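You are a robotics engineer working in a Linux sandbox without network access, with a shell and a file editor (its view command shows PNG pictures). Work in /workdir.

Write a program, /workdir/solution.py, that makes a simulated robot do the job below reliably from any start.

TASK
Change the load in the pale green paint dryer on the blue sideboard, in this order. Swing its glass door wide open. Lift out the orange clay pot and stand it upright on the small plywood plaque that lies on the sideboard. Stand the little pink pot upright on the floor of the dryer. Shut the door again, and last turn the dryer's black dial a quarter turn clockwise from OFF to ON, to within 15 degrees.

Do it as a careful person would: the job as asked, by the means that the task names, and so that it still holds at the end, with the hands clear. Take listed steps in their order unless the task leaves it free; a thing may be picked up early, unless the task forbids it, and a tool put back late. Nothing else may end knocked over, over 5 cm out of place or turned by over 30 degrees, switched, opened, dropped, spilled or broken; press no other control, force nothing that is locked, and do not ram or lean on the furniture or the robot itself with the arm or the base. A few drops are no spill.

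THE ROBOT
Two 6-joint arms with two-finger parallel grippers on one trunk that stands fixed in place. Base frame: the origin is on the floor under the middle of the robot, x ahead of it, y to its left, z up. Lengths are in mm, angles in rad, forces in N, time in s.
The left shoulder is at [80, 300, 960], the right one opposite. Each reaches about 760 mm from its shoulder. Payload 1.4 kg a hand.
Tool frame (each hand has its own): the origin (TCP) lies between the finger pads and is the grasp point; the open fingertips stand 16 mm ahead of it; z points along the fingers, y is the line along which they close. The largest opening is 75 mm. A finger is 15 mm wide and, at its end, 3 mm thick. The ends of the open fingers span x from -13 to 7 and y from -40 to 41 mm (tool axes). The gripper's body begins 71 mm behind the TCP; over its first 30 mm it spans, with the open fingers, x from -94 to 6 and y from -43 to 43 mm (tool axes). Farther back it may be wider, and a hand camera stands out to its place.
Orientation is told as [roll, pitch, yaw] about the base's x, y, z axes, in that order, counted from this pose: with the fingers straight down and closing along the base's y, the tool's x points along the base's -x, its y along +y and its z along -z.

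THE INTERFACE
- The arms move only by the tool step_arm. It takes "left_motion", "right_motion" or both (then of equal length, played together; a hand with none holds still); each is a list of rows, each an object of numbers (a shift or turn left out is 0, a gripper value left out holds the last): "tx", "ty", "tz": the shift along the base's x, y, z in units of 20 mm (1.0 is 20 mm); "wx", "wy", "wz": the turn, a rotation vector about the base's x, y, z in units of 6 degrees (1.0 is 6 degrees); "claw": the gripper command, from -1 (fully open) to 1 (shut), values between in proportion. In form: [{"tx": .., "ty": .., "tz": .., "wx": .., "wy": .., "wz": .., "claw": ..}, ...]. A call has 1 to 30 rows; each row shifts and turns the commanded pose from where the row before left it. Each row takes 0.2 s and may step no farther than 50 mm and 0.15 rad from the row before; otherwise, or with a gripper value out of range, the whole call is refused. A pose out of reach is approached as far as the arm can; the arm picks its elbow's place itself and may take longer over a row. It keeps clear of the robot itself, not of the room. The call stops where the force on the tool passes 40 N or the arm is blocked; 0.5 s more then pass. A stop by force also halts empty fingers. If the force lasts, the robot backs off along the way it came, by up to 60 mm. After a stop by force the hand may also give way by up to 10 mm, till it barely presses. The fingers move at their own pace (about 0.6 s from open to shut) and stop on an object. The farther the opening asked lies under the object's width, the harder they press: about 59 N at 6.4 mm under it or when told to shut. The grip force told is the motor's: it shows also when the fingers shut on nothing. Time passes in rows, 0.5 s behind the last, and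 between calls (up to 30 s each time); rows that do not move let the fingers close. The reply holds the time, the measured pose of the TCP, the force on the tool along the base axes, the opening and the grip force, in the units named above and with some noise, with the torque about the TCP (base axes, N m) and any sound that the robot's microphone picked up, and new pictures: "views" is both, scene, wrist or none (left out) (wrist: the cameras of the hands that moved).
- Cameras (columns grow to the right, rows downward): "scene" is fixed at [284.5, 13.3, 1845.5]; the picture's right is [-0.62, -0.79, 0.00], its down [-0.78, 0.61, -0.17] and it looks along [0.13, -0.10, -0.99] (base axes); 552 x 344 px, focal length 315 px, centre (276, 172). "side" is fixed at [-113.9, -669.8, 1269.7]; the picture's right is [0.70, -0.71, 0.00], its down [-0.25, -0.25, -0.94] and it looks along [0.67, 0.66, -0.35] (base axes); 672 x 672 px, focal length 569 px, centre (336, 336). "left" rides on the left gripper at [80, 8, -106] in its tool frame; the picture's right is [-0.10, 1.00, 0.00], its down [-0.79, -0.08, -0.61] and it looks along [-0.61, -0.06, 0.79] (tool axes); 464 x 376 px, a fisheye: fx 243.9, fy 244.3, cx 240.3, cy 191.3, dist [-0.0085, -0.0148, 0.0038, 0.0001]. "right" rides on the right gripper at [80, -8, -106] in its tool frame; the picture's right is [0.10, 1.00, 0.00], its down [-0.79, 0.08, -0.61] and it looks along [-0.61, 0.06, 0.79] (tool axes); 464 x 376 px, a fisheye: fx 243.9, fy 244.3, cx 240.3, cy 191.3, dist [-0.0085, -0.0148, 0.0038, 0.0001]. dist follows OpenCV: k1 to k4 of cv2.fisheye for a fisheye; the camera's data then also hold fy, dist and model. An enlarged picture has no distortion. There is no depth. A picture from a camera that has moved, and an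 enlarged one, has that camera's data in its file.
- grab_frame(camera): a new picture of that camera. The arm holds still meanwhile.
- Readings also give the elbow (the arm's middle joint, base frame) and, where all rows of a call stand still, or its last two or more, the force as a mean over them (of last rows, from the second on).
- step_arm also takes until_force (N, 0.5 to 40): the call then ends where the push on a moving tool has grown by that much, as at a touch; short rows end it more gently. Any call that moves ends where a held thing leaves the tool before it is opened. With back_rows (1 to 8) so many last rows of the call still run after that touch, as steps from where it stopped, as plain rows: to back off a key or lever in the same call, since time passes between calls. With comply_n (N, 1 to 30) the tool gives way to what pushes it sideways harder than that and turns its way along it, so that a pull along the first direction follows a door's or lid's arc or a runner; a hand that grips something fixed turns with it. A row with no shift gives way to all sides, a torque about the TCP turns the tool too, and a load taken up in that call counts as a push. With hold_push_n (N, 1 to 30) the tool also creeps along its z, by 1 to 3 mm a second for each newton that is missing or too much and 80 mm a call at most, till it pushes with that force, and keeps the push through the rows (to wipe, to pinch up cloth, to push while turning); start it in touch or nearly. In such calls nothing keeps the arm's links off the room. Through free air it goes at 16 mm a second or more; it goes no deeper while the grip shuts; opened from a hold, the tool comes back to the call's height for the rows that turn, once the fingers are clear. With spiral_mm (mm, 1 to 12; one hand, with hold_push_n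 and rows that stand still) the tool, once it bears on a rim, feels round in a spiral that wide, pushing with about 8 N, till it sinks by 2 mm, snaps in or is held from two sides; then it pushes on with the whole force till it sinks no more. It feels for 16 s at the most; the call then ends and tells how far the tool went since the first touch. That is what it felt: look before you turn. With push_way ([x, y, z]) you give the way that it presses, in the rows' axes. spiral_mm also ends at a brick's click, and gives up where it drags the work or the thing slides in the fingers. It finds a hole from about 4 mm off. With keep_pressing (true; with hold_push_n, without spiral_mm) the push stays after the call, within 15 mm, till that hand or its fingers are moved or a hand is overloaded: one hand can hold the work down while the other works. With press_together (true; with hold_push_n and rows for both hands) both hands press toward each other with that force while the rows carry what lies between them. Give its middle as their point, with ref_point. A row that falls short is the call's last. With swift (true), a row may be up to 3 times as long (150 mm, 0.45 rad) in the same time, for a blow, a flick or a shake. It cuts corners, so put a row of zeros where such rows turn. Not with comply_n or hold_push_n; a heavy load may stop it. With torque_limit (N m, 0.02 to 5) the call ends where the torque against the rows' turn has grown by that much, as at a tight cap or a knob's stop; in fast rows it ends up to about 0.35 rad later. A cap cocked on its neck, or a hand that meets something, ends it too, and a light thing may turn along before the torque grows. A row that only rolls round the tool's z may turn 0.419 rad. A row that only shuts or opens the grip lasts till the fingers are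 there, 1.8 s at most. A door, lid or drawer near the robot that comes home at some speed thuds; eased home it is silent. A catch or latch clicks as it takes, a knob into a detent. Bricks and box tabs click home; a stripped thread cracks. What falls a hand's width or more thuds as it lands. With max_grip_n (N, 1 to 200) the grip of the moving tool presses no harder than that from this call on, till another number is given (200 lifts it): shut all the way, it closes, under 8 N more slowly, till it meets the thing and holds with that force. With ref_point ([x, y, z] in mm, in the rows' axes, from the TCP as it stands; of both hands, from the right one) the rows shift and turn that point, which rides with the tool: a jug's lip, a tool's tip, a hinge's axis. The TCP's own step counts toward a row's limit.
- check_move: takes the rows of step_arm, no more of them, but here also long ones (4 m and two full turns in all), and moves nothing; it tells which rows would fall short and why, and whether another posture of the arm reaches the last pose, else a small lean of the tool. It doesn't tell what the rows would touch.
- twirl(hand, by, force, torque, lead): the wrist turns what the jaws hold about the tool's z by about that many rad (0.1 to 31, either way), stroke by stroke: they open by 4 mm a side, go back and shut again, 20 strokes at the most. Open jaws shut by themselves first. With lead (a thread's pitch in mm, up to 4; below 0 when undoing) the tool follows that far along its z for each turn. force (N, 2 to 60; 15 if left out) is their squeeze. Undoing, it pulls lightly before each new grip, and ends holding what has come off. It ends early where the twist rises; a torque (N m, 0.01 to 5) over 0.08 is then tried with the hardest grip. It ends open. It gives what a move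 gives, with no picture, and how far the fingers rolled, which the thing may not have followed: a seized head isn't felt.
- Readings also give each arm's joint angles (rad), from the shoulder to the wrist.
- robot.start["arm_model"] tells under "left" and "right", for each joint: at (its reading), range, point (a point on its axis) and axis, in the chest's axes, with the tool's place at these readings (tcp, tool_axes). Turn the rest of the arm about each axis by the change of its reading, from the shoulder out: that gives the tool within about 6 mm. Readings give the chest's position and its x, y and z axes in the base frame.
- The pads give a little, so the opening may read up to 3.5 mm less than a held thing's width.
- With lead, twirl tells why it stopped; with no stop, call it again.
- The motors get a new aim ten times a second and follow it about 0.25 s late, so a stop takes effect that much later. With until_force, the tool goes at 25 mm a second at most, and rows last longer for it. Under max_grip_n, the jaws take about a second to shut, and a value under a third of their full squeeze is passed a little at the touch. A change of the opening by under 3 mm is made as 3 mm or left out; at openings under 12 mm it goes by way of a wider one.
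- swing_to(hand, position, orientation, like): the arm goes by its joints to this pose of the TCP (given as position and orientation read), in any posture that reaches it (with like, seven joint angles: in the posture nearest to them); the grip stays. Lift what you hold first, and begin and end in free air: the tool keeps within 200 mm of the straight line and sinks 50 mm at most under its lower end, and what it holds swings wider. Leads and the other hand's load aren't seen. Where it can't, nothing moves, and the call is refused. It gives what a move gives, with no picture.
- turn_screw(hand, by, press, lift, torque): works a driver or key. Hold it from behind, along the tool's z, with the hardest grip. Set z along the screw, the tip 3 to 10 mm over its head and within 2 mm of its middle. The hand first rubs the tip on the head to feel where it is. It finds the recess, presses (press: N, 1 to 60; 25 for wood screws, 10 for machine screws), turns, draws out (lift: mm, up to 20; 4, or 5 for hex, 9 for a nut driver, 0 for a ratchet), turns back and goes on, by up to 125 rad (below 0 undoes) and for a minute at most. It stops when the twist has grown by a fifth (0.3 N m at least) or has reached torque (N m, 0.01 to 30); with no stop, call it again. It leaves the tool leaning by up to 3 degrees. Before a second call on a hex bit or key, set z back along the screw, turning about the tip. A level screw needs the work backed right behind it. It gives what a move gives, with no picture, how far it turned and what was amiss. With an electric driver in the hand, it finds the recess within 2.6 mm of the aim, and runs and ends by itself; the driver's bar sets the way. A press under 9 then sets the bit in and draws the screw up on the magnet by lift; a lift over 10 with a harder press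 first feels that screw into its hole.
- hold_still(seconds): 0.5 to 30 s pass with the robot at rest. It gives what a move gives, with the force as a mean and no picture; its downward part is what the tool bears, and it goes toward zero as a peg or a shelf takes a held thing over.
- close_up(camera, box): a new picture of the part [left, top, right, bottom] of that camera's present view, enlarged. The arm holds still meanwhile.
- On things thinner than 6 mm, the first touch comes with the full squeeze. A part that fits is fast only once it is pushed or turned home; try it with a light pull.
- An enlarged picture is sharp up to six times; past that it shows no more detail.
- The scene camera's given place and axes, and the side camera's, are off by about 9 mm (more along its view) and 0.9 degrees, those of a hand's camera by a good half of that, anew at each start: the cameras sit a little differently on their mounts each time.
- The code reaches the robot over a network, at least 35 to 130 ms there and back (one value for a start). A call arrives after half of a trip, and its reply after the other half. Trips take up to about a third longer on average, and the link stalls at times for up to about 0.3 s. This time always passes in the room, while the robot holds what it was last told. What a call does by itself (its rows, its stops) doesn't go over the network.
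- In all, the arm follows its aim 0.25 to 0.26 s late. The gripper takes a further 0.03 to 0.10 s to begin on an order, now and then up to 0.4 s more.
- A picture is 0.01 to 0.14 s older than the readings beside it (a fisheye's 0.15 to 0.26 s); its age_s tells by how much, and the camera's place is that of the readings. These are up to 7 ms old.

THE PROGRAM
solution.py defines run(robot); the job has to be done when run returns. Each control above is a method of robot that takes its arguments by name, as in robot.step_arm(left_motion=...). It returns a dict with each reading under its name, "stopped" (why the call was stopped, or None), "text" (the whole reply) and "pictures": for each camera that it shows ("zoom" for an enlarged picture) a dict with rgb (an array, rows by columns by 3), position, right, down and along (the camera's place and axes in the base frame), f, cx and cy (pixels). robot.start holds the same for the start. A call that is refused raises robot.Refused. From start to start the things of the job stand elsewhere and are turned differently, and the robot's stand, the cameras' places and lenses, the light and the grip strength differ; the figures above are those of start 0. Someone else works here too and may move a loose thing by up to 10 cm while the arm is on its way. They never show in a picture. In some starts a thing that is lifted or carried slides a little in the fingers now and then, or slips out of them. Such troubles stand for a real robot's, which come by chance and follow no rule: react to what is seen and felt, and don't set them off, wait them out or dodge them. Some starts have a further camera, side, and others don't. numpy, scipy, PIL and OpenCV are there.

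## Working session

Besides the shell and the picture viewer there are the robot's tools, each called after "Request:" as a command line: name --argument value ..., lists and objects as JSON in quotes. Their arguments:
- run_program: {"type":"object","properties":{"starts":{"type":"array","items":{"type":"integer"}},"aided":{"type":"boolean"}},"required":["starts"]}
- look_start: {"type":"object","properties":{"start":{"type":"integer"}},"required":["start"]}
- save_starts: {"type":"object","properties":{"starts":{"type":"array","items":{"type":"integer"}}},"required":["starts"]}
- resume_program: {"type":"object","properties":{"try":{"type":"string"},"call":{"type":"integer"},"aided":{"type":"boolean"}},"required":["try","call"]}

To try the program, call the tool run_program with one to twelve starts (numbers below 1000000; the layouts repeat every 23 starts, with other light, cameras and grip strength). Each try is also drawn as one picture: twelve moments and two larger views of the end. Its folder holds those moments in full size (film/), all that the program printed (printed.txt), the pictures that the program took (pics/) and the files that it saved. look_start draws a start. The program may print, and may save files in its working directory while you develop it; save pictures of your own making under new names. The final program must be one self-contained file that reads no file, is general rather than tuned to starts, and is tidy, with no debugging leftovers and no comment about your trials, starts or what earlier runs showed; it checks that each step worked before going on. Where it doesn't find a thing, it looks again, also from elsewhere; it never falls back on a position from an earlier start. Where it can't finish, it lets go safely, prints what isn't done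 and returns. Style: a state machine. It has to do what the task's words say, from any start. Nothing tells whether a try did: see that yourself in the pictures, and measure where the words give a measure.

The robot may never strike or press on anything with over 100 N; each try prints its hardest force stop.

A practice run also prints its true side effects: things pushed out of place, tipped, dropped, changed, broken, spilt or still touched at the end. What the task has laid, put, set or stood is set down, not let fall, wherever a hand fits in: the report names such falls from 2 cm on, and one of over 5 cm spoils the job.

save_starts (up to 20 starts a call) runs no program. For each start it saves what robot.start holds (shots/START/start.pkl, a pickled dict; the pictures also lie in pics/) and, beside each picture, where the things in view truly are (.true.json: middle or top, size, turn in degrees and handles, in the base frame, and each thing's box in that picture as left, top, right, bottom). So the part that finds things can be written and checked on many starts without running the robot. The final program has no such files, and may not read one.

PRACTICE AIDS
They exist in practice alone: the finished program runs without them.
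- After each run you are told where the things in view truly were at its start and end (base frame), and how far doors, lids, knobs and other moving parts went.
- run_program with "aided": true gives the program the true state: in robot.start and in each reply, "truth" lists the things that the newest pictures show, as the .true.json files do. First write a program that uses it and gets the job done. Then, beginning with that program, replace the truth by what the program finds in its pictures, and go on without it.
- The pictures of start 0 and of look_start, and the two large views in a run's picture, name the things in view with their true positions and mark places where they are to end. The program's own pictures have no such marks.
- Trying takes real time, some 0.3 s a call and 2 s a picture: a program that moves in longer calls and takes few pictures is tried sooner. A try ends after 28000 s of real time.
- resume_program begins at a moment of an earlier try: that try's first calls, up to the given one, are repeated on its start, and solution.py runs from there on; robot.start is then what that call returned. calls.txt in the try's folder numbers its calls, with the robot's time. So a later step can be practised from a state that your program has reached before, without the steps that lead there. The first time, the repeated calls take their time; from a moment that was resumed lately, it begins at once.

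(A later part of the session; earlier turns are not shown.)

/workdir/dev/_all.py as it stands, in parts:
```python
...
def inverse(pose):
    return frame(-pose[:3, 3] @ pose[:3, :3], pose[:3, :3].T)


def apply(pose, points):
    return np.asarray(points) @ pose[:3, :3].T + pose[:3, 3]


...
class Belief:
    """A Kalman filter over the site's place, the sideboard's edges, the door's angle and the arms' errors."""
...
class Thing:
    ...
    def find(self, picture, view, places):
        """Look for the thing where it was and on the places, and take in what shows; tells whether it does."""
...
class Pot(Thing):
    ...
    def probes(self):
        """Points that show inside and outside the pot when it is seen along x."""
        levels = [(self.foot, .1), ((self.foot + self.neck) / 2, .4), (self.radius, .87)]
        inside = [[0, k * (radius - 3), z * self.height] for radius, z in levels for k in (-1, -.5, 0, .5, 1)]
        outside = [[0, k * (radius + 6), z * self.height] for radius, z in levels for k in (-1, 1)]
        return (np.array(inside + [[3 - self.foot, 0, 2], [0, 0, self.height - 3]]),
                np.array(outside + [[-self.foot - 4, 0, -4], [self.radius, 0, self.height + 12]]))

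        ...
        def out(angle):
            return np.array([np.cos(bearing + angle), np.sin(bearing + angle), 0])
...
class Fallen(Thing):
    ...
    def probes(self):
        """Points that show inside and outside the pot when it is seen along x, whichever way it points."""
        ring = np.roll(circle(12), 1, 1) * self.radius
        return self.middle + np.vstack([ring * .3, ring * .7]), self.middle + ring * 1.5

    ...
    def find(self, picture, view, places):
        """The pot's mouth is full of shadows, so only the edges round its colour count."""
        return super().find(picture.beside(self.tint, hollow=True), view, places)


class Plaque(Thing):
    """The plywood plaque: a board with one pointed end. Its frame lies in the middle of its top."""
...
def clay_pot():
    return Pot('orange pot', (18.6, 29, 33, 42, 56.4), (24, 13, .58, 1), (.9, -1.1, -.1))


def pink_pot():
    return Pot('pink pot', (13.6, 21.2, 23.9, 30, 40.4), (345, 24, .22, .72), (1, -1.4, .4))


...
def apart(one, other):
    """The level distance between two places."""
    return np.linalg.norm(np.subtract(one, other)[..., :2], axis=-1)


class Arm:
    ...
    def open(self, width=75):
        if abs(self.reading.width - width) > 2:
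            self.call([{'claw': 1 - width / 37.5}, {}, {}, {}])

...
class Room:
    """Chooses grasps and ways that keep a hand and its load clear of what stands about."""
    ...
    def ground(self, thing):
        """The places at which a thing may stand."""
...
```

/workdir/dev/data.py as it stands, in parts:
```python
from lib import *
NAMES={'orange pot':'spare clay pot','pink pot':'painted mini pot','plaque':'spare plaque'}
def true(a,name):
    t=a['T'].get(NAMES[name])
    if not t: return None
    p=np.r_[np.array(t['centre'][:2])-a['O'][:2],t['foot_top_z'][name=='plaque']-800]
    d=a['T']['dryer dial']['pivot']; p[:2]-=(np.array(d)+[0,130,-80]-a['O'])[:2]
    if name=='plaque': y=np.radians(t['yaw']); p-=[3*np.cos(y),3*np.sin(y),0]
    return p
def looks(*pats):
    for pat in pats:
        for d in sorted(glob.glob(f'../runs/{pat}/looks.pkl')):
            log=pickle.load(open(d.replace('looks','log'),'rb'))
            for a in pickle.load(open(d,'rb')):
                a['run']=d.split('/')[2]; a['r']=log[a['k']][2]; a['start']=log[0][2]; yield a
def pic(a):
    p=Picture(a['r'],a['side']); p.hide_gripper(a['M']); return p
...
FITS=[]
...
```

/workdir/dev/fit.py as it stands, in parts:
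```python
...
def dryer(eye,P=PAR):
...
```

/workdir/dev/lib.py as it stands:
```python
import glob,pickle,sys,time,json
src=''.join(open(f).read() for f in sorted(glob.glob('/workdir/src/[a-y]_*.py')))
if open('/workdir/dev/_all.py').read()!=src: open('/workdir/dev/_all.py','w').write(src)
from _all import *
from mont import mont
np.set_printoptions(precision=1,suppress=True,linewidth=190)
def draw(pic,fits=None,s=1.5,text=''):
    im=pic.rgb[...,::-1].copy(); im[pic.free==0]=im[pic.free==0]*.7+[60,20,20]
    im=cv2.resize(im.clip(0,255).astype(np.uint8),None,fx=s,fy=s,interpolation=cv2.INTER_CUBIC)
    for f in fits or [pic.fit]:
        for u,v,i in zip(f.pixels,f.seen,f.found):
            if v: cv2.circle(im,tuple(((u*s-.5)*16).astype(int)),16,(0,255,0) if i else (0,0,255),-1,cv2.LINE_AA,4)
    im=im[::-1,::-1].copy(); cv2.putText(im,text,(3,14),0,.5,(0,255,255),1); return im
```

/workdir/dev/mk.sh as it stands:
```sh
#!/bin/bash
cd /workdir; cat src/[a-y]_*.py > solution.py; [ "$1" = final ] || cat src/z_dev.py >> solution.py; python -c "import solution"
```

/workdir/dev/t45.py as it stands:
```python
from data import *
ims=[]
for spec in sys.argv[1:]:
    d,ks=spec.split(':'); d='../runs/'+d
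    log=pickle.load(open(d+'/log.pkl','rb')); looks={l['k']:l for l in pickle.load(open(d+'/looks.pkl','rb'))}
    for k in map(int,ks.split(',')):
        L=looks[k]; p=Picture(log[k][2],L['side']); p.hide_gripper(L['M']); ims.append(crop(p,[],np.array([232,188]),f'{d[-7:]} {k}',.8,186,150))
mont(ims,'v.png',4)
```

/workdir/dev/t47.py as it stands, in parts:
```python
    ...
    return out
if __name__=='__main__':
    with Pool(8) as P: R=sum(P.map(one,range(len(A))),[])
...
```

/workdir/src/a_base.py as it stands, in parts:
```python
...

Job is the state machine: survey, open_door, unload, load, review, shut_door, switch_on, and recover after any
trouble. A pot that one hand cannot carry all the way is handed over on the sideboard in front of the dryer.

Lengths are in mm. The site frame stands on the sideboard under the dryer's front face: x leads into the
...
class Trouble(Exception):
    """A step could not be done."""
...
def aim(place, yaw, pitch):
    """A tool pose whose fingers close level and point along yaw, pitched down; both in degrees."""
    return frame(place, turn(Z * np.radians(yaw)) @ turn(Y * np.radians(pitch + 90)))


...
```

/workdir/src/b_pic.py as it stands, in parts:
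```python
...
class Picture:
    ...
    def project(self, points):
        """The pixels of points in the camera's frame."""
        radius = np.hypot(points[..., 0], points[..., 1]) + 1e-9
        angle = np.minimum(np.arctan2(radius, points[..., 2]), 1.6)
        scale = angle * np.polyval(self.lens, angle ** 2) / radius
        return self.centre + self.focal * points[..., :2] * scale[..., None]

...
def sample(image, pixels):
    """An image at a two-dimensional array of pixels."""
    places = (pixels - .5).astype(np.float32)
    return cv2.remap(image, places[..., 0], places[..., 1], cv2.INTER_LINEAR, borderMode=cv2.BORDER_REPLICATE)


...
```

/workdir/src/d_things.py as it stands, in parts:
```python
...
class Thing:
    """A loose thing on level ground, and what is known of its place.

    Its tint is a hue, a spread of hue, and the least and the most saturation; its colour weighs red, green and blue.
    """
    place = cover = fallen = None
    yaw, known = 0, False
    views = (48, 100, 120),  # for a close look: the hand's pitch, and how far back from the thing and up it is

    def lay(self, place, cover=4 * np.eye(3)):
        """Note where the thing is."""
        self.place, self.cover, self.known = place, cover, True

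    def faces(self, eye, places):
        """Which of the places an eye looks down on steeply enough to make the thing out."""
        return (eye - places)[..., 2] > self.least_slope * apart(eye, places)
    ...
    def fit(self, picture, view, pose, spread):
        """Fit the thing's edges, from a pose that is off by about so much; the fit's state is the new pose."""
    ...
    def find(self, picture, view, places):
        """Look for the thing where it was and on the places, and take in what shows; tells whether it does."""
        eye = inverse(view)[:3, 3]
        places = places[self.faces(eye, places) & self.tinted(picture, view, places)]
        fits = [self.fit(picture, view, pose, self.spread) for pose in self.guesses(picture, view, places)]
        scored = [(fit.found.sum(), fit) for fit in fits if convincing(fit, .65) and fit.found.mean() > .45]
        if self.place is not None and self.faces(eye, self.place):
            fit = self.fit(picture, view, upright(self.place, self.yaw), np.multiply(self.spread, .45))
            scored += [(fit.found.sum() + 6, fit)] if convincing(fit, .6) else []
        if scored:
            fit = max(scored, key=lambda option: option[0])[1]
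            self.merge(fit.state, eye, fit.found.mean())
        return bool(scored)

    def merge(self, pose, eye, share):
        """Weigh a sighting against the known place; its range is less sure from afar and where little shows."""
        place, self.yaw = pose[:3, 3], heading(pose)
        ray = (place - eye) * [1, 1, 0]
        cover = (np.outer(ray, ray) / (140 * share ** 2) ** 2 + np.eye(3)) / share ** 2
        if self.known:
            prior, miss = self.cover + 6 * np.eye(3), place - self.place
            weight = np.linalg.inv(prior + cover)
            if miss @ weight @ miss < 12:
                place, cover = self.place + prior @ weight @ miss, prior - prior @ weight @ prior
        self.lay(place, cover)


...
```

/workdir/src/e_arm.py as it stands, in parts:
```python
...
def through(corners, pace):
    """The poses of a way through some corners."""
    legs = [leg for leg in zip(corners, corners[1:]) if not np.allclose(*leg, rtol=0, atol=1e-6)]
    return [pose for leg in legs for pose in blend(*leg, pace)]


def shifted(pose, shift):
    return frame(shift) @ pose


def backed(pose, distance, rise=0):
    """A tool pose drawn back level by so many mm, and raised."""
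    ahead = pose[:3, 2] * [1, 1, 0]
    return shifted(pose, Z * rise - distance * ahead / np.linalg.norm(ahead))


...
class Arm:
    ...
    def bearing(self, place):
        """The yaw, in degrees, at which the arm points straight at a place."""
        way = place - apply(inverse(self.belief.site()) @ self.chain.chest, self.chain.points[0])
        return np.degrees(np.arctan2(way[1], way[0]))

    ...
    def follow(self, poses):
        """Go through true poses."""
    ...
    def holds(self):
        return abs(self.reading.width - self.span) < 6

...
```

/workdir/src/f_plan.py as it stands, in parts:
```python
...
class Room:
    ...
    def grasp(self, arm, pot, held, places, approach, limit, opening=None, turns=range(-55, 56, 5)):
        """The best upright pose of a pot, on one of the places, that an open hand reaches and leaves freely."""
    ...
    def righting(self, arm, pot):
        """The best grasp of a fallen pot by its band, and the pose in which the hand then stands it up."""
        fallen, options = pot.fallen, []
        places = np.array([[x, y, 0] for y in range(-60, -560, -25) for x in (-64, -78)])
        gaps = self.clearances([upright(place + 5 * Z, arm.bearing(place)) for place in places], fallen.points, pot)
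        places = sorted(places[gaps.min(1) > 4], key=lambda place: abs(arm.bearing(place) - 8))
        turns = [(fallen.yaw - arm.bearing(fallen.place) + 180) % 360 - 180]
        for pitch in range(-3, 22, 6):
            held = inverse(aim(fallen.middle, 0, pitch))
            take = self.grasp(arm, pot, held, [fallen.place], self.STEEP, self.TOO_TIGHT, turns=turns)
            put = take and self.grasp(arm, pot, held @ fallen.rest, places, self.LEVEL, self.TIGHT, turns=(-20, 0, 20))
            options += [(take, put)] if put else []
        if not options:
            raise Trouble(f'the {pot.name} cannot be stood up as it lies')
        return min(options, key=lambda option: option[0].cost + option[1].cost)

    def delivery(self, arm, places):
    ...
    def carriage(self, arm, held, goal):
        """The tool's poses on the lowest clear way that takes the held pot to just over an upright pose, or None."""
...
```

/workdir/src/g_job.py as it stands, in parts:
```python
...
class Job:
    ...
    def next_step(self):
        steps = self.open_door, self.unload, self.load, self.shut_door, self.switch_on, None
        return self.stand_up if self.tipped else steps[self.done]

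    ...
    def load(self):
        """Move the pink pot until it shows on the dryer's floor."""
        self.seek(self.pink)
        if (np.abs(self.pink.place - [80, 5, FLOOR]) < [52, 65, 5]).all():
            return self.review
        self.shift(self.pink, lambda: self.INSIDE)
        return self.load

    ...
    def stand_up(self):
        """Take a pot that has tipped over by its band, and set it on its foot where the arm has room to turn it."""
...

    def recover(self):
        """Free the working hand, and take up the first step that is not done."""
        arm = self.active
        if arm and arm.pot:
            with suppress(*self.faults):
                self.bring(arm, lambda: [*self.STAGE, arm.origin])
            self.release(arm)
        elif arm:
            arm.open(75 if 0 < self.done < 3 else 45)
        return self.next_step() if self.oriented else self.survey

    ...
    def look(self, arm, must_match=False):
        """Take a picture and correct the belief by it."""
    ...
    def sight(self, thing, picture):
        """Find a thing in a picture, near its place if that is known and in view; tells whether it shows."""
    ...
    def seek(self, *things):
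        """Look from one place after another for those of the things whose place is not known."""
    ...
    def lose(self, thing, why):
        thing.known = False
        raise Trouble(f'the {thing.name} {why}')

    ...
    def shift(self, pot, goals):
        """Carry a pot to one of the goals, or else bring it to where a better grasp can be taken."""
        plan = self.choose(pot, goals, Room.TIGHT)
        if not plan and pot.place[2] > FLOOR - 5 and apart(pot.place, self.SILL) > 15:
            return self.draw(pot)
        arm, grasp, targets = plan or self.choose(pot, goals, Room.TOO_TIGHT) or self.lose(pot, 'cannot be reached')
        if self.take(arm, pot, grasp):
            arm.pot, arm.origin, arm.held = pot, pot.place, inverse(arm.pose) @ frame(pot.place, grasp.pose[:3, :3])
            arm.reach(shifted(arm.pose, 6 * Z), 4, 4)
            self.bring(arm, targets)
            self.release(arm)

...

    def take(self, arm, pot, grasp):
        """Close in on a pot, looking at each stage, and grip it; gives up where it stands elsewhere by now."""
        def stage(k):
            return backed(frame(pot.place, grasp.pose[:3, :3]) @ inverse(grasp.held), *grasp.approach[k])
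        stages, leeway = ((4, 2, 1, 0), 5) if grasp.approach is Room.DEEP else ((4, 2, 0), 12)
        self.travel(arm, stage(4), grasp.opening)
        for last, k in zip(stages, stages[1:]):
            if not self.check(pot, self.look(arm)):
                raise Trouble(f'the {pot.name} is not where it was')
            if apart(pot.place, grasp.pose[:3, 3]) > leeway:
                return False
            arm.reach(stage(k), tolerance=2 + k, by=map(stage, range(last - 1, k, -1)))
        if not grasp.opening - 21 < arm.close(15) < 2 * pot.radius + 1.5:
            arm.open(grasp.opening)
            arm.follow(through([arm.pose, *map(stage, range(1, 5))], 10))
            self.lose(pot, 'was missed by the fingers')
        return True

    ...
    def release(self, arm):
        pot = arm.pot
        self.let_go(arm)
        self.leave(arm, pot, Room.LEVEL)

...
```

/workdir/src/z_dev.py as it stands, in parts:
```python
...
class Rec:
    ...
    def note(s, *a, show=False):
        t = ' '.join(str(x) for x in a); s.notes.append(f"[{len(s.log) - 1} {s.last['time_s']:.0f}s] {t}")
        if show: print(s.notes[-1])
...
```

```bash
cd /workdir/dev; cat > t48.py <<'EOF'
from data import *
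from multiprocessing import Pool
A=[a for a in looks('027_*','028_*','029_*','023_start3[0-9]') if a['held'] is None]
def one(i):
    a=A[i]; out=[]
    B=Belief(a['start']); B.state=a['state']; view=inverse(a['C']); eye=a['C'][:3,3]
    for pot in (clay_pot(),pink_pot()):
        t=true(a,pot.name)
        if t is None: continue
        tilt=a['T'][NAMES[pot.name]].get('tilt',0)
        if tilt>5: t[2]=0
        if np.linalg.norm(eye-t)>330 or a['state'][8]<90 or (tilt<5 and (pot.name=='orange pot' and t[2]>15)): continue
        p=pic(a)
        if sample(p.free,p.project(apply(view,t+pot.probes()[0]))[None]).mean()<.3: continue
        room=Room(B,[pot],Plaque()); places=room.ground(pot); places=places[apart(places,t)<220]
        res=[]
        for T in (pot,pot.fallen):
            T.place=t; FITS.clear(); ok=T.find(p,view,places)
            f=max(FITS,key=lambda f:f.found.sum()) if FITS else None
            res+=[ok,0 if f is None else f.found.sum()/max(1,f.seen.sum())]
        out.append((a['run'],a['k'],pot.name,tilt,np.degrees(np.arctan2(eye[2]-t[2]-27,apart(eye,t))),*res))
    return out
if __name__=='__main__':
    with Pool(2) as P: R=sum(P.map(one,range(len(A))),[])
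    pickle.dump(R,open('fp.pkl','wb'))
    for n in ('orange pot','pink pot'):
      for fallen in (0,1):
        for lo,hi in ((-90,5),(5,25),(25,90)):
            r=[x for x in R if x[2]==n and lo<=x[4]<hi and (x[3]>5)==fallen]
            if r: print(n,'LYING' if fallen else 'upright',lo,hi,len(r),'| up ok',sum(x[5] for x in r),np.percentile([x[6]*100 for x in r],[0,10,50,90,100]).round(),'| fallen ok',sum(x[7] for x in r),np.percentile([x[8]*100 for x in r],[0,10,50,90,100]).round(),'| fallen>up',sum(x[7] and x[8]>x[6] for x in r))
EOF
time OMP_NUM_THREADS=1 OPENBLAS_NUM_THREADS=1 python t48.py
```

```text
orange pot upright -90 5 10 | up ok 10 [ 62.  71.  99. 100. 100.] | fallen ok 2 [29. 40. 53. 69. 92.] | fallen>up 1
orange pot upright 5 25 29 | up ok 29 [ 36.  69.  90. 100. 100.] | fallen ok 3 [33. 35. 46. 65. 79.] | fallen>up 2
orange pot upright 25 90 6 | up ok 6 [ 85.  90.  94.  99. 100.] | fallen ok 0 [48. 49. 55. 59. 60.] | fallen>up 0
orange pot LYING -90 5 24 | up ok 0 [ 0. 32. 41. 55. 59.] | fallen ok 19 [42. 50. 73. 84. 85.] | fallen>up 19
orange pot LYING 5 25 10 | up ok 0 [30. 34. 39. 42. 48.] | fallen ok 10 [79. 81. 85. 94. 96.] | fallen>up 10
orange pot LYING 25 90 15 | up ok 1 [37. 43. 48. 63. 71.] | fallen ok 15 [75. 78. 83. 92. 94.] | fallen>up 15
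pink pot upright -90 5 22 | up ok 20 [  0.  64.  98. 100. 100.] | fallen ok 2 [ 0. 38. 46. 68. 86.] | fallen>up 0
pink pot upright 5 25 40 | up ok 40 [ 85.  92.  98. 100. 100.] | fallen ok 2 [29. 46. 60. 65. 71.] | fallen>up 0
pink pot upright 25 90 5 | up ok 3 [ 39.  40.  82.  99. 100.] | fallen ok 2 [44. 45. 65. 69. 69.] | fallen>up 0
pink pot LYING -90 5 4 | up ok 1 [40. 44. 53. 61. 64.] | fallen ok 4 [71. 77. 94. 97. 98.] | fallen>up 4
pink pot LYING 5 25 12 | up ok 0 [38. 39. 48. 58. 60.] | fallen ok 12 [77. 79. 89. 98. 98.] | fallen>up 12
pink pot LYING 25 90 7 | up ok 2 [43. 46. 52. 70. 72.] | fallen ok 7 [ 92.  92.  96.  98. 100.] | fallen>up 7
real	0m58.471s
user	1m50.275s
sys	0m0.261s
```

```bash
cd /workdir; diff dev/src_v6/g_job.py src/g_job.py; diff dev/src_v6/e_arm.py src/e_arm.py
```

```text
31c31
<         self.active, self.oriented, self.done = None, False, 0
---
>         self.active, self.tipped, self.oriented, self.done = None, None, False, 0
50c50,51
<         return [self.open_door, self.unload, self.load, self.shut_door, self.switch_on, None][self.done]
---
>         steps = self.open_door, self.unload, self.load, self.shut_door, self.switch_on, None
>         return self.stand_up if self.tipped else steps[self.done]
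135a137,150
>     def stand_up(self):
>         """Take a pot that has tipped over by its band, and set it on its foot where the arm has room to turn it."""
>         arm, pot, self.tipped = self.right, self.tipped, None
>         pot.fallen.known = False
>         self.seek(pot.fallen)
>         pot.place = pot.fallen.place
>         take, put = self.room.righting(arm, pot)
>         if self.take(arm, pot.fallen, take):
>             arm.pot, arm.origin, arm.held = pot, pot.place, put.held
>             way = self.room.carriage(arm, take.held, put.pose) or self.lose(pot, 'cannot be carried as it lies')
>             arm.follow(through([arm.pose, *way, shifted(put.pose, 22 * Z) @ inverse(put.held)], 13))
>             self.release(arm)
>         return self.next_step()
> 
177a193,202
>     def check(self, thing, picture):
>         """Tells whether a thing shows as it should; a pot that shows on its side is a trouble."""
>         thing.known = self.sight(thing, picture)
>         if not thing.known and thing.fallen:
>             thing.fallen.place, thing.fallen.known = thing.place, False
>             if self.sight(thing.fallen, picture):
>                 self.tipped, thing.place = thing, thing.fallen.place
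>                 raise Trouble(f'the {thing.name} has tipped over')
>         return thing.known
> 
185c210
<             found.insert(0, (nearest, backed(aim(spot, nearest.bearing(spot), 48), 100, 120)))
---
>             found[:0] = [(nearest, backed(aim(spot, nearest.bearing(spot), pitch), *way)) for pitch, *way in thing.views]
197c222
<                         self.sight(other, picture)
---
>                         self.check(other, picture)
323,324c348,349
<             if not self.sight(pot, self.look(arm)):
<                 self.lose(pot, 'is not where it stood')
---
>             if not self.check(pot, self.look(arm)):
>                 raise Trouble(f'the {pot.name} is not where it was')
338,339d362
<         if arm.reading.width < pot.radius:
<             raise Trouble(f'the {pot.name} slipped out of the fingers')
341,342c364,367
<         if held is not None:
<             arm.held = moved(arm.held, gap(arm.held, held) * [1, 1, 1, 0, 1, 0])
---
>         if held is not None and arm.reading.width > pot.radius:
>             arm.held, arm.span = moved(arm.held, gap(arm.held, held) * [1, 1, 1, 0, 1, 0]), arm.reading.width
>         if not arm.holds():
>             raise Trouble(f'the {pot.name} slipped out of the fingers')
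381c406
<             for _ in range(3 * (arm.reading.width > pot.radius)):
---
>             for _ in range(3 * arm.holds()):
399,400c424,425
<         if not self.sight(pot, picture):
<             self.lose(pot, 'does not stand where it left the hand')
---
>         if not self.check(pot, picture):
>             raise Trouble(f'the {pot.name} does not stand where it left the hand')
402c427
<             self.plaque.known = self.sight(self.plaque, picture)
---
>             self.check(self.plaque, picture)
50a51
>         self.span = 0                              # how wide the fingers stood when they were last known to hold it
81a83
>             self.span = np.inf if 'left the tool' in self.stopped else self.span
138c140,144
<         return self.reading.width
---
>         self.span = self.reading.width
>         return self.span
> 
>     def holds(self):
>         return abs(self.reading.width - self.span) < 6
```

```bash
cd /workdir; python - <<'EOF'
import re
def sub(path, old, new):
    s=open(path).read(); assert s.count(old)==1,(path,old,s.count(old)); open(path,'w').write(s.replace(old,new))
G='src/g_job.py'
s=open(G).read()
a=s.index('    def stand_up(self):'); b=s.index('    def recover(self):')
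s=s[:a]+'''    def stand_up(self):
        """Take a pot that has tipped over by its band, and set it on its foot where the arm has room to turn it."""
        arm, pot, fallen, self.tipped = self.right, self.tipped, self.tipped.fallen, None
        fallen.known = False
        self.seek(fallen)
        pot.known = self.sight(pot, self.look(self.active)) and pot.share > fallen.share
        if not pot.known:
            pot.place = fallen.place
            take, put = self.room.righting(arm, pot)
            if self.take(arm, fallen, take, stages=(4, 0)):
                arm.pot, arm.origin, arm.held = pot, pot.place, put.held
                lifted, halfway = shifted(arm.pose, 28 * Z), inverse(aim(fallen.middle, 0, 36))
                arm.follow(through([arm.pose, lifted, lifted @ take.held @ inverse(halfway)], 8))
                way = self.room.carriage(arm, halfway, put.pose) or self.lose(pot, 'cannot be carried as it lies')
                arm.follow(through([arm.pose, *way, shifted(put.pose, 18 * Z) @ inverse(put.held)], 13))
                self.release(arm)
        return self.next_step()

'''+s[b:]
open(G,'w').write(s)
sub(G,'''    def take(self, arm, pot, grasp):
        """Close in on a pot, looking at each stage, and grip it; gives up where it stands elsewhere by now."""''',
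'''    def take(self, arm, pot, grasp, stages=(4, 2, 0), leeway=12):
        """Close in on a pot, looking at each stage, and grip it; gives up where it stands elsewhere by now."""''')
sub(G,'''        stages, leeway = ((4, 2, 1, 0), 5) if grasp.approach is Room.DEEP else ((4, 2, 0), 12)
''','')
sub(G,'''        if self.take(arm, pot, grasp):
            start, goal =''','''        if self.take(arm, pot, grasp, stages=(4, 2, 1, 0), leeway=5):
            start, goal =''')
sub(G,'''            found[:0] = [(nearest, backed(aim(spot, nearest.bearing(spot), pitch), *way)) for pitch, *way in thing.views]
''','''            yaw = nearest.bearing(spot)
            found[:0] = [(nearest, backed(aim(spot, yaw, pitch), *way)) for pitch, *way in thing.views]
''')
D='src/d_things.py'
sub(D,'''    yaw, known = 0, False
''','''    yaw, share, known = 0, 0, False  # the share is how much of its outline the last sighting found
''')
sub(D,'''            self.merge(fit.state, eye, fit.found.mean())
''','''            self.share = fit.found.mean()
            self.merge(fit.state, eye)
''')
sub(D,'''    def merge(self, pose, eye, share):''','''    def merge(self, pose, eye):''')
sub(D,'''(140 * share ** 2) ** 2 + np.eye(3)) / share ** 2''','''(140 * self.share ** 2) ** 2 + np.eye(3)) / self.share ** 2''')
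F='src/f_plan.py'
sub(F,'''            options += [(take, put)] if put else []
        if not options:
            raise Trouble(f'the {pot.name} cannot be stood up as it lies')
        return min(options, key=lambda option: option[0].cost + option[1].cost)
''','''            options += [(take.cost + put.cost + 3 * abs(pitch - 9), take, put)] if put else []
        if not options:
            raise Trouble(f'the {pot.name} cannot be stood up as it lies')
        return min(options, key=lambda option: option[0])[1:]
''')
sub('src/e_arm.py','''    def holds(self):
''','''    def holds(self):
        """Whether the fingers still stand as they did on their load."""
''')
sub('src/a_base.py','''Job is the state machine: survey, open_door, unload, load, review, shut_door, switch_on, and recover after any
trouble. A pot that one hand cannot carry all the way is handed over on the sideboard in front of the dryer.
''','''Job is the state machine: survey, open_door, unload, load, review, shut_door, switch_on; recover follows any
trouble, and stand_up a pot's tipping over. A pot that one hand cannot carry all the way is handed over on the
sideboard in front of the dryer.
''')
sub('src/z_dev.py','''lambda j, arm, pot, p: rec.note('take\'''','''lambda j, arm, pot, p, **k: rec.note('take\'''')
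EOF
awk 'length>120{print FILENAME": "FNR}' src/[a-y]_*.py
dev/mk.sh; cat dev/tip.py >> solution.py; echo "SHARE, MODES, SHOOT = .65, ['sill'], False" >> solution.py; python -c "import solution"
```

```text
(no output)
```

Request:
run_program --starts '[0,9,10,4,5,7]' --aided true

```text
start 0: the program ran to its end; ended at 328 s after 150 calls; force stops 0; side effects: none; picture: runs/029_start0/film.png
truly, at the start (base frame, mm): dryer door middle [632.0, 4.0, 906.0], turned to 0.0 degrees (shut 0.0, open 110.0); spare clay pot middle [690.0, 0.0, 848.0], turned 90.0 degrees; spare plaque middle [584.0, -412.0, 803.0], turned -54.0 degrees; painted mini pot middle [608.0, -244.0, 820.0], turned 17.0 degrees; dryer dial middle [631.0, -130.0, 880.0], turned to 0.0 degrees (shut 0.0, open 90.0)
truly, at the end (base frame, mm): dryer door middle [632.0, 4.0, 906.0], turned to 0.0 degrees (shut 0.0, open 110.0); spare clay pot middle [579.0, -409.0, 834.0], turned 80.0 degrees; spare plaque middle [584.0, -413.0, 803.0], turned -54.0 degrees; painted mini pot middle [678.0, 8.0, 840.0], turned 13.0 degrees; dryer dial middle [631.0, -130.0, 880.0], turned to 90.0 degrees (shut 0.0, open 90.0)
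truly, parts that move: dryer door turns from 0 (shut) to 110 (open) degrees: 0 at the start, 0 to 105.3 on the way, 0 at the end; dryer dial turns from 0 (shut) to 90 (open) degrees: 0 at the start, 0 to 90 on the way, 90 at the end; lamp start key slides from 0 (shut) to 3 (open) mm: -0 at the start, -0 to -0 on the way, -0 at the end; lamp tray slides from 0 (shut) to 115 (open) mm: 0 at the start, 0 to 0 on the way, 0 at the end; dryer fan turns from 0 (shut) to 360 (open) degrees: 0 at the start, 0 to 36766.5 on the way, 36766.5 at the end; left sideboard door turns from 0 (shut) to 108 (open) degrees: 0 at the start, 0 to 0 on the way, 0 at the end; top sideboard drawer slides from 0 (shut) to 348 (open) mm: 0 at the start, 0 to 0 on the way, 0 at the end; kitchen scale tare button slides from 0 (shut) to 2 (open) mm: -0 at the start, -0 to -0 on the way, -0 at the end
[24 60s] take right orange pot [48.3  0.3 20.3] 220/y1/p27/h28/r0/a4/s0
[40 97s] HARNESS sill orange pot
Trouble: harness
Trouble: the orange pot has tipped over
[47 110s] take right orange pot [-82.   10.9   0.6] 14/y-1/p9/h34/r0/a16/s0
[61 145s] MOVED orange pot [-60.  10. -14.] [ -83. -311.    0.] hand [-154.3 -336.6   87.7]
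[61 145s] take right orange pot [ -81.6 -311.5   -0.2] 19/y14/p37/h29/r0/a4/s0
[79 176s] take right pink pot [ -32.9 -244.8    0.6] 162/y6/p30/h24/r0/a4/s0
The job is done.
calls 151 time 327.7

start 9: the program ran to its end; ended at 326 s after 150 calls; force stops 0; side effects: none; picture: runs/029_start9/film.png
truly, at the start (base frame, mm): dryer door middle [582.0, 104.0, 906.0], turned to 0.0 degrees (shut 0.0, open 110.0); spare clay pot middle [640.0, 100.0, 848.0], turned 90.0 degrees; spare plaque middle [526.0, -357.0, 803.0], turned -160.0 degrees; painted mini pot middle [523.0, -161.0, 820.0], turned 79.0 degrees; dryer dial middle [581.0, -30.0, 880.0], turned to 0.0 degrees (shut 0.0, open 90.0)
truly, at the end (base frame, mm): dryer door middle [582.0, 104.0, 906.0], turned to 0.0 degrees (shut 0.0, open 110.0); spare clay pot middle [523.0, -357.0, 834.0], turned 57.0 degrees; spare plaque middle [526.0, -357.0, 803.0], turned -159.0 degrees; painted mini pot middle [630.0, 105.0, 840.0], turned 125.0 degrees; paint dryer top [660.0, 105.0, 820.0], turned 90.0 degrees; dryer dial middle [581.0, -30.0, 880.0], turned to 90.0 degrees (shut 0.0, open 90.0); lamp start key middle [680.0, -380.0, 902.0], slid to -0.0 (shut 0.0, open 3.0); lamp tray middle [677.0, -330.0, 821.0], slid to 0.0 (shut 0.0, open 115.0)
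truly, parts that move: dryer door turns from 0 (shut) to 110 (open) degrees: 0 at the start, 0 to 104.4 on the way, 0 at the end; dryer dial turns from 0 (shut) to 90 (open) degrees: 0 at the start, 0 to 90 on the way, 90 at the end; lamp start key slides from 0 (shut) to 3 (open) mm: -0 at the start, -0 to -0 on the way, -0 at the end; lamp tray slides from 0 (shut) to 115 (open) mm: 0 at the start, 0 to 0 on the way, 0 at the end; dryer fan turns from 0 (shut) to 360 (open) degrees: 0 at the start, 0 to 35686.8 on the way, 35686.8 at the end; left sideboard door turns from 0 (shut) to 108 (open) degrees: 0 at the start, 0 to 0 on the way, 0 at the end; top sideboard drawer slides from 0 (shut) to 348 (open) mm: 0 at the start, 0 to 0 on the way, 0 at the end; kitchen scale tare button slides from 0 (shut) to 2 (open) mm: -0 at the start, -0 to -0 on the way, -0 at the end
[24 58s] take right orange pot [48.1  0.2 20. ] 254/y10/p27/h28/r0/a4/s0
[41 94s] # ['stopped in row 1 (right hand): the held thing left the tool; the commanded pose is now the measured one']
[42 96s] HARNESS sill orange pot
Trouble: harness
Trouble: the orange pot has tipped over
[51 111s] take right orange pot [-70.  -19.4   1.3] 19/y1/p9/h34/r0/a16/s0
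[65 148s] MOVED orange pot [-48. -17. -22.] [ -76. -356.    0.] hand [-169.9 -370.5   77.8]
[67 151s] take right orange pot [ -75.8 -356.7   -0.1] 18/y15/p37/h29/r0/a4/s0
[93 190s] take left pink pot [ -66.2 -259.6    0.1] 164/y-45/p30/h24/r0/a4/s0
The job is done.
calls 151 time 325.5

start 10: the program ran to its end; ended at 307 s after 137 calls; force stops 0; side effects: none; picture: runs/029_start10/film.png
truly, at the start (base frame, mm): dryer door middle [632.0, 54.0, 906.0], turned to 0.0 degrees (shut 0.0, open 110.0); spare clay pot middle [690.0, 50.0, 848.0], turned 90.0 degrees; spare plaque middle [604.0, -323.0, 803.0], turned 76.0 degrees; painted mini pot middle [573.0, -229.0, 820.0], turned -92.0 degrees; paint dryer top [710.0, 55.0, 820.0], turned 90.0 degrees; dryer dial middle [631.0, -80.0, 880.0], turned to 0.0 degrees (shut 0.0, open 90.0)
truly, at the end (base frame, mm): dryer door middle [632.0, 53.0, 906.0], turned to 0.0 degrees (shut 0.0, open 110.0); spare clay pot middle [601.0, -326.0, 834.0], turned 98.0 degrees; spare plaque middle [604.0, -323.0, 803.0], turned 76.0 degrees; painted mini pot middle [675.0, 37.0, 840.0], turned -92.0 degrees; paint dryer top [710.0, 55.0, 820.0], turned 90.0 degrees; dryer dial middle [631.0, -80.0, 880.0], turned to 90.0 degrees (shut 0.0, open 90.0)
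truly, parts that move: dryer door turns from 0 (shut) to 110 (open) degrees: 0 at the start, 0 to 105.2 on the way, 0 at the end; dryer dial turns from 0 (shut) to 90 (open) degrees: 0 at the start, 0 to 90 on the way, 90 at the end; lamp start key slides from 0 (shut) to 3 (open) mm: -0 at the start, -0 to -0 on the way, -0 at the end; lamp tray slides from 0 (shut) to 115 (open) mm: 0 at the start, 0 to 0 on the way, 0 at the end; dryer fan turns from 0 (shut) to 360 (open) degrees: 0 at the start, 0 to 34997 on the way, 34997 at the end; left sideboard door turns from 0 (shut) to 108 (open) degrees: 0 at the start, 0 to 0 on the way, 0 at the end; top sideboard drawer slides from 0 (shut) to 348 (open) mm: 0 at the start, 0 to 0 on the way, 0 at the end; kitchen scale tare button slides from 0 (shut) to 2 (open) mm: -0 at the start, -0 to -0 on the way, -0 at the end
[26 61s] take left orange pot [48.3 -0.  20.6] 206/y-2/p27/h28/r0/a4/s0
[44 94s] HARNESS sill orange pot
Trouble: harness
Trouble: the orange pot has tipped over
[51 106s]    sight orange pot  [-80.9  22.2   0.2] true [-55.  16. -14.] err [-25.9   6.2  14.2]
[51 106s] take right orange pot [-76.5  17.1   0.3] 16/y0/p-3/h34/r0/a16/s0
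[62 142s] MOVED orange pot [-55.  16. -14.] [ -85. -187.    0.] hand [-156.  -211.8  101.1]
[62 142s] take right orange pot [ -84.6 -187.5   -0.3] 14/y13/p37/h29/r0/a4/s0
[80 174s] take right pink pot [ -66.1 -278.8   -0.8] 241/y8/p27/h30/r0/a4/s-0
The job is done.
calls 138 time 307.2

start 4: the program ran to its end; ended at 206 s after 101 calls; force stops 0; side effects: painted pot tipped; painted mini pot was let fall 2 cm into its place; picture: runs/029_start4/film.png
truly, at the start (base frame, mm): dryer door middle [632.0, 4.0, 906.0], turned to 0.0 degrees (shut 0.0, open 110.0); spare clay pot middle [690.0, 0.0, 848.0], turned 90.0 degrees; spare plaque middle [617.0, -436.0, 803.0], turned 60.0 degrees; painted mini pot middle [617.0, -229.0, 820.0], turned 70.0 degrees; paint dryer top [710.0, 5.0, 820.0], turned 90.0 degrees; dryer dial middle [631.0, -130.0, 880.0], turned to 0.0 degrees (shut 0.0, open 90.0)
truly, at the end (base frame, mm): dryer door middle [530.0, 140.0, 906.0], turned to 104.5 degrees (shut 0.0, open 110.0); spare clay pot middle [610.0, -437.0, 834.0], turned 75.0 degrees; spare plaque middle [617.0, -436.0, 803.0], turned 60.0 degrees; painted mini pot middle [552.0, -6.0, 820.0], turned 102.0 degrees; paint dryer top [710.0, 5.0, 820.0], turned 90.0 degrees; dryer dial middle [631.0, -130.0, 880.0], turned to 0.0 degrees (shut 0.0, open 90.0)
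truly, parts that move: dryer door turns from 0 (shut) to 110 (open) degrees: 0 at the start, 0 to 104.5 on the way, 104.5 at the end; dryer dial turns from 0 (shut) to 90 (open) degrees: 0 at the start, 0 to 0 on the way, 0 at the end; lamp start key slides from 0 (shut) to 3 (open) mm: -0 at the start, -0 to -0 on the way, -0 at the end; lamp tray slides from 0 (shut) to 115 (open) mm: 0 at the start, 0 to 0 on the way, 0 at the end; dryer fan turns from 0 (shut) to 360 (open) degrees: 0 at the start, 0 to 0 on the way, 0 at the end; left sideboard door turns from 0 (shut) to 108 (open) degrees: 0 at the start, 0 to 0 on the way, 0 at the end; top sideboard drawer slides from 0 (shut) to 348 (open) mm: 0 at the start, 0 to 0 on the way, 0 at the end; kitchen scale tare button slides from 0 (shut) to 2 (open) mm: -0 at the start, -0 to -0 on the way, -0 at the end
[24 59s] take right orange pot [53.2 -0.3 18.8] 371/y0/p27/h28/r0/a4/s0
[41 100s] SLID orange pot [-3.   1.1  4.1 -0.  -3.  -0. ] err [4.1 0.5 2.9]
[51 118s] take right pink pot [ -21.4 -228.6    0.3] 165/y7/p30/h24/r0/a4/s0
[74 163s] HARNESS sill pink pot
Trouble: harness
Trouble: the pink pot does not stand where it left the hand
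[81 175s]    sight pink pot FALLEN -174 [-84.9 -10.8  -0.2] true [-88.  -6.   0.] err [-10.9  -6.3   0. ]
Trouble: the pink pot has tipped over
[83 178s]    sight pink pot FALLEN -178 [-82.1 -10.2  -0.3] true [-88.  -6.   0.] err [-8.2 -4.7  0. ]
Trouble: the pink pot cannot be stood up as it lies
[86 181s]    sight pink pot FALLEN -177 [-84.  -10.9  -0.4] true [-88.  -6.   0.] err [-10.1  -5.7   0. ]
Trouble: the pink pot has tipped over
[90 187s]    sight pink pot FALLEN -178 [-82.3 -10.   -0.4] true [-88.  -6.   0.] err [-8.4 -4.5  0. ]
Trouble: the pink pot cannot be stood up as it lies
[93 191s]    sight pink pot FALLEN -177 [-84.2 -11.3  -0.5] true [-88.  -6.   0.] err [-10.2  -6.1   0. ]
Trouble: the pink pot has tipped over
[97 197s]    sight pink pot FALLEN -175 [-82.7 -11.2  -0.5] true [-88.  -6.   0.] err [-8.7 -6.4  0. ]
Trouble: the pink pot cannot be stood up as it lies
[100 201s]    sight pink pot FALLEN -174 [-84.2 -10.1  -0.7] true [-88.  -6.   0.] err [-10.2  -5.6   0. ]
Trouble: the pink pot has tipped over
Not done: stand the pink pot in the dryer, shut the door, turn the dial
calls 102 time 205.8

start 5: the program ran to its end; ended at 375 s after 165 calls; force stops 0; side effects: none; picture: runs/029_start5/film.png
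truly, at the start (base frame, mm): dryer door middle [632.0, 54.0, 906.0], turned to 0.0 degrees (shut 0.0, open 110.0); spare clay pot middle [690.0, 50.0, 848.0], turned 90.0 degrees; spare plaque middle [608.0, -329.0, 803.0], turned 101.0 degrees; painted mini pot middle [731.0, -181.0, 820.0], turned -154.0 degrees; paint dryer top [710.0, 55.0, 820.0], turned 90.0 degrees; dryer dial middle [631.0, -80.0, 880.0], turned to 0.0 degrees (shut 0.0, open 90.0)
truly, at the end (base frame, mm): dryer door middle [632.0, 53.0, 906.0], turned to 0.0 degrees (shut 0.0, open 110.0); spare clay pot middle [605.0, -331.0, 834.0], turned 33.0 degrees; spare plaque middle [608.0, -329.0, 803.0], turned 101.0 degrees; painted mini pot middle [679.0, 38.0, 840.0], turned -121.0 degrees; paint dryer top [710.0, 55.0, 820.0], turned 90.0 degrees; dryer dial middle [631.0, -80.0, 880.0], turned to 90.0 degrees (shut 0.0, open 90.0)
truly, parts that move: dryer door turns from 0 (shut) to 110 (open) degrees: 0 at the start, 0 to 105.4 on the way, 0 at the end; dryer dial turns from 0 (shut) to 90 (open) degrees: 0 at the start, 0 to 90 on the way, 90 at the end; lamp start key slides from 0 (shut) to 3 (open) mm: -0 at the start, -0 to -0 on the way, -0 at the end; lamp tray slides from 0 (shut) to 115 (open) mm: 0 at the start, 0 to 0 on the way, 0 at the end; dryer fan turns from 0 (shut) to 360 (open) degrees: 0 at the start, 0 to 35086.9 on the way, 35086.9 at the end; left sideboard door turns from 0 (shut) to 108 (open) degrees: 0 at the start, 0 to 0 on the way, 0 at the end; top sideboard drawer slides from 0 (shut) to 348 (open) mm: 0 at the start, 0 to 0 on the way, 0 at the end; kitchen scale tare button slides from 0 (shut) to 2 (open) mm: -0 at the start, -0 to -0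 on the way, -0 at the end
[24 59s] take left orange pot [53.2 -0.4 18.8] 373/y-2/p27/h28/r0/a4/s0
[47 95s] take right orange pot [-56.3 -20.   -0.2] 12/y33/p37/h29/r0/a4/s0
[70 149s] take right pink pot [  90.  -233.2   -0.4] 151/y30/p37/h31/r0/a4/s0
[93 197s] HARNESS sill pink pot
Trouble: harness
Trouble: the pink pot has tipped over
[101 210s]    sight pink pot  [-59.5   7.3  -1.3] true [-47.   9. -18.] err [-12.5  -1.7  16.7]
[101 210s] take right pink pot [-60.5   9.9  -1.2] 25/y-1/p9/h24/r0/a16/s0
[114 245s] MOVED pink pot [-47.   9. -18.] [ -78. -285.    0.] hand [-150.7 -294.5   86.1]
[114 245s] take right pink pot [ -78.5 -285.6   -0.2] 233/y7/p30/h24/r0/a4/s0
The job is done.
calls 166 time 375.1

start 7: the program ran to its end; ended at 321 s after 141 calls; force stops 0; side effects: none; picture: runs/029_start7/film.png
truly, at the start (base frame, mm): dryer door middle [632.0, 54.0, 906.0], turned to 0.0 degrees (shut 0.0, open 110.0); spare clay pot middle [690.0, 50.0, 848.0], turned 90.0 degrees; spare plaque middle [574.0, -340.0, 803.0], turned 102.0 degrees; painted mini pot middle [572.0, -230.0, 820.0], turned 29.0 degrees; paint dryer top [710.0, 55.0, 820.0], turned 90.0 degrees; dryer dial middle [631.0, -80.0, 880.0], turned to 0.0 degrees (shut 0.0, open 90.0)
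truly, at the end (base frame, mm): dryer door middle [633.0, 54.0, 906.0], turned to 0.0 degrees (shut 0.0, open 110.0); spare clay pot middle [575.0, -345.0, 834.0], turned 94.0 degrees; spare plaque middle [574.0, -340.0, 803.0], turned 102.0 degrees; painted mini pot middle [675.0, 35.0, 840.0], turned 33.0 degrees; dryer dial middle [632.0, -80.0, 880.0], turned to 90.0 degrees (shut 0.0, open 90.0)
truly, parts that move: dryer door turns from 0 (shut) to 110 (open) degrees: 0 at the start, 0 to 104.9 on the way, 0 at the end; dryer dial turns from 0 (shut) to 90 (open) degrees: 0 at the start, 0 to 90 on the way, 90 at the end; lamp start key slides from 0 (shut) to 3 (open) mm: -0 at the start, -0 to -0 on the way, -0 at the end; lamp tray slides from 0 (shut) to 115 (open) mm: 0 at the start, 0 to 0 on the way, 0 at the end; dryer fan turns from 0 (shut) to 360 (open) degrees: 0 at the start, 0 to 35356.9 on the way, 35356.9 at the end; left sideboard door turns from 0 (shut) to 108 (open) degrees: 0 at the start, 0 to 0 on the way, 0 at the end; top sideboard drawer slides from 0 (shut) to 348 (open) mm: 0 at the start, 0 to 0 on the way, 0 at the end; kitchen scale tare button slides from 0 (shut) to 2 (open) mm: -0 at the start, -0 to -0 on the way, -0 at the end
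[28 64s] take right orange pot [50.6 -0.  19.6] 391/y9/p24/h35/r0/a4/s-0
[42 100s] HARNESS sill orange pot
Trouble: harness
[46 107s]    sight orange pot FALLEN -20 [-84.9   5.1   2.1] true [-59.   4. -14.] err [-7.1 -5.7  0. ]
Trouble: the orange pot has tipped over
[49 113s] take right orange pot [-78.2   4.2  -0.1] 15/y2/p-3/h34/r0/a16/s0
[61 146s] MOVED orange pot [-59.   4. -14.] [ -80. -187.    0.] hand [-152.  -209.5  104. ]
[61 146s] take right orange pot [ -80.  -187.2    0.1] 12/y13/p37/h29/r0/a4/s0
[82 182s] take right pink pot [ -66.8 -280.    -0. ] 186/y8/p30/h24/r0/a4/s0
The job is done.
calls 142 time 321.4
```

```bash
cd /workdir/dev; grep -n "look" ../runs/029_start4/notes.txt | tail -12 | cut -c1-100; python t45.py 029_start4:75,78,81,83
```

```text
100:[81 175s] look right 230 274 [-127.7  -50.4  122.2] w 74.9 F [-4.6 -2.1 -1.1] door 104.1 104.5
106:[83 178s] look right 239 292 [-118.6  -33.4  150.5] w 74.9 F [-5.6 -3.4 -2.1] door 104.1 104.5
108:[84 179s] look right 233 293 [-118.4  -33.6  150.6] w 74.9 F [-6.7 -3.2 -2.2] door 104.2 104.5
113:[86 181s] look right 253 295 [-168.5  -61.9  120.9] w 74.9 F [4.4 1.7 1. ] door 104.2 104.5
119:[88 185s] look right 230 293 [-118.2  -32.5  151.1] w 74.9 F [-6.5 -3.5 -2.4] door 104.2 104.5
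121:[90 187s] look right 316 389 [-155.9  -53.3  202.3] w 74.9 F [4.2 2.2 1.2] door 104.0 104.5
123:[91 189s] look right 318 389 [-156.   -53.2  202.2] w 74.9 F [4.7 1.8 2.1] door 103.9 104.5
128:[93 191s] look right 251 293 [-166.1  -59.9  119.8] w 74.9 F [3.8 2.4 0.2] door 104.0 104.5
134:[95 194s] look right 228 292 [-117.2  -32.5  150.2] w 74.9 F [-6.6 -2.8 -1.7] door 104.1 104.5
136:[97 197s] look right 307 389 [-155.   -55.8  200. ] w 74.9 F [4.4 2.7 1.9] door 103.8 104.5
138:[98 198s] look right 328 390 [-155.1  -55.9  200. ] w 74.9 F [4.1 2.3 1.9] door 103.7 104.5
143:[100 201s] look right 248 294 [-169.7  -63.7  120.4] w 74.9 F [3.4 3.5 0.5] door 103.9 104.5
```

View /workdir/dev/v.png

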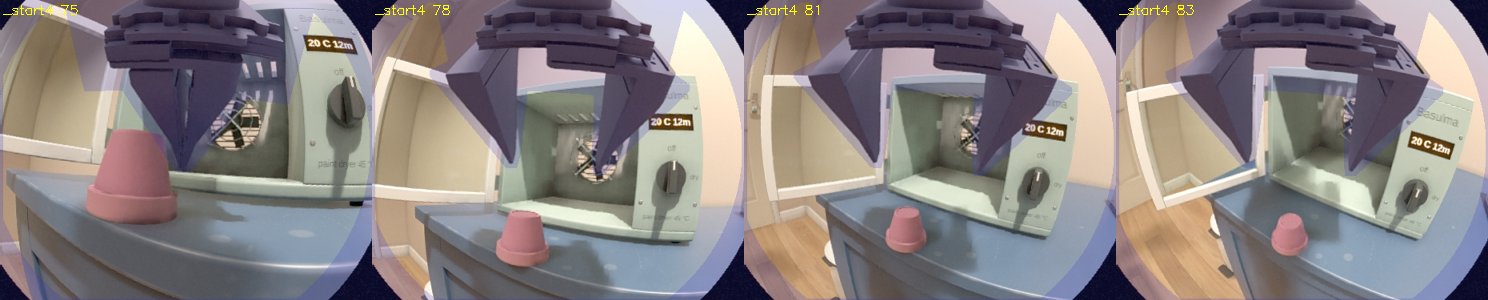

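```bash
cd /workdir; cp -r src dev/src_v7; dev/mk.sh final; cp solution.py dev/final_v2.py; wc -l solution.py; awk 'length>120' solution.py; python -m pyflakes solution.py 2>&1 | head; grep -nE "truth|open\(['\"]|pickle|harness|start [0-9]|trial [0-9]" solution.py; grep -n "#" solution.py | grep -v "\-----" | cut -c1-150
```

```text
1649 solution.py
python3.13: No module named pyflakes
24:# The dryer's build, in the site frame with the door shut; a box is its lowest and its highest corner.
37:ROUNDING = 1.4  # of the body's edges
38:FLOOR = 20      # the height of the dryer's floor
39:SLAB = 18.3     # the thickness of the sideboard's top
41:# Weights on red, green and blue that bring out one side of an edge.
117:    LEAST_ELBOW = .56  # a straighter arm follows its aim badly
639:    yaw, share, known = 0, 0, False  # the share is how much of its outline the last sighting found
640:    views = (48, 100, 120),  # for a close look: the hand's pitch, and how far back from the thing and up it is
789:        self.rest = frame(np.sin(lean) * np.array([middle, 0, pot.foot]), turn(-Y * lean))  # the pot's own frame
893:        self.pot = self.held = self.origin = None  # the load, its pose in the tool's frame and where it came from
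894:        self.span = 0                              # how wide the fingers stood when they were last known to hold it
1031:# The pot's pose in the site frame and in the tool's frame, the way in and the fingers' opening.
1037:    # Ways from a grasp outward: how far back and how far up.
1041:    # Kinds of grasp: extra cost, way in, pitches, and the rise and roll of the grip.
1046:    # Pitches and heights over the dryer's floor at which the hand fits between its ceiling and the sideboard.
1048:    # Ways of setting a pot down: extra cost, degrees of lean and mm over the ground.
1051:    # The costs up to which a way is tight, barely free, or may brush the dryer.
1219:    # Places for a pot: on the dryer's floor, at that floor's front, and for handing over.
1223:    # Place, yaw and pitch from which to look for the dryer (base frame, mirrored for the right hand) and for things.
1238:        self.faults = Trouble, robot.Refused, ValueError, cv2.error  # the last two: a picture with nothing to fit
```

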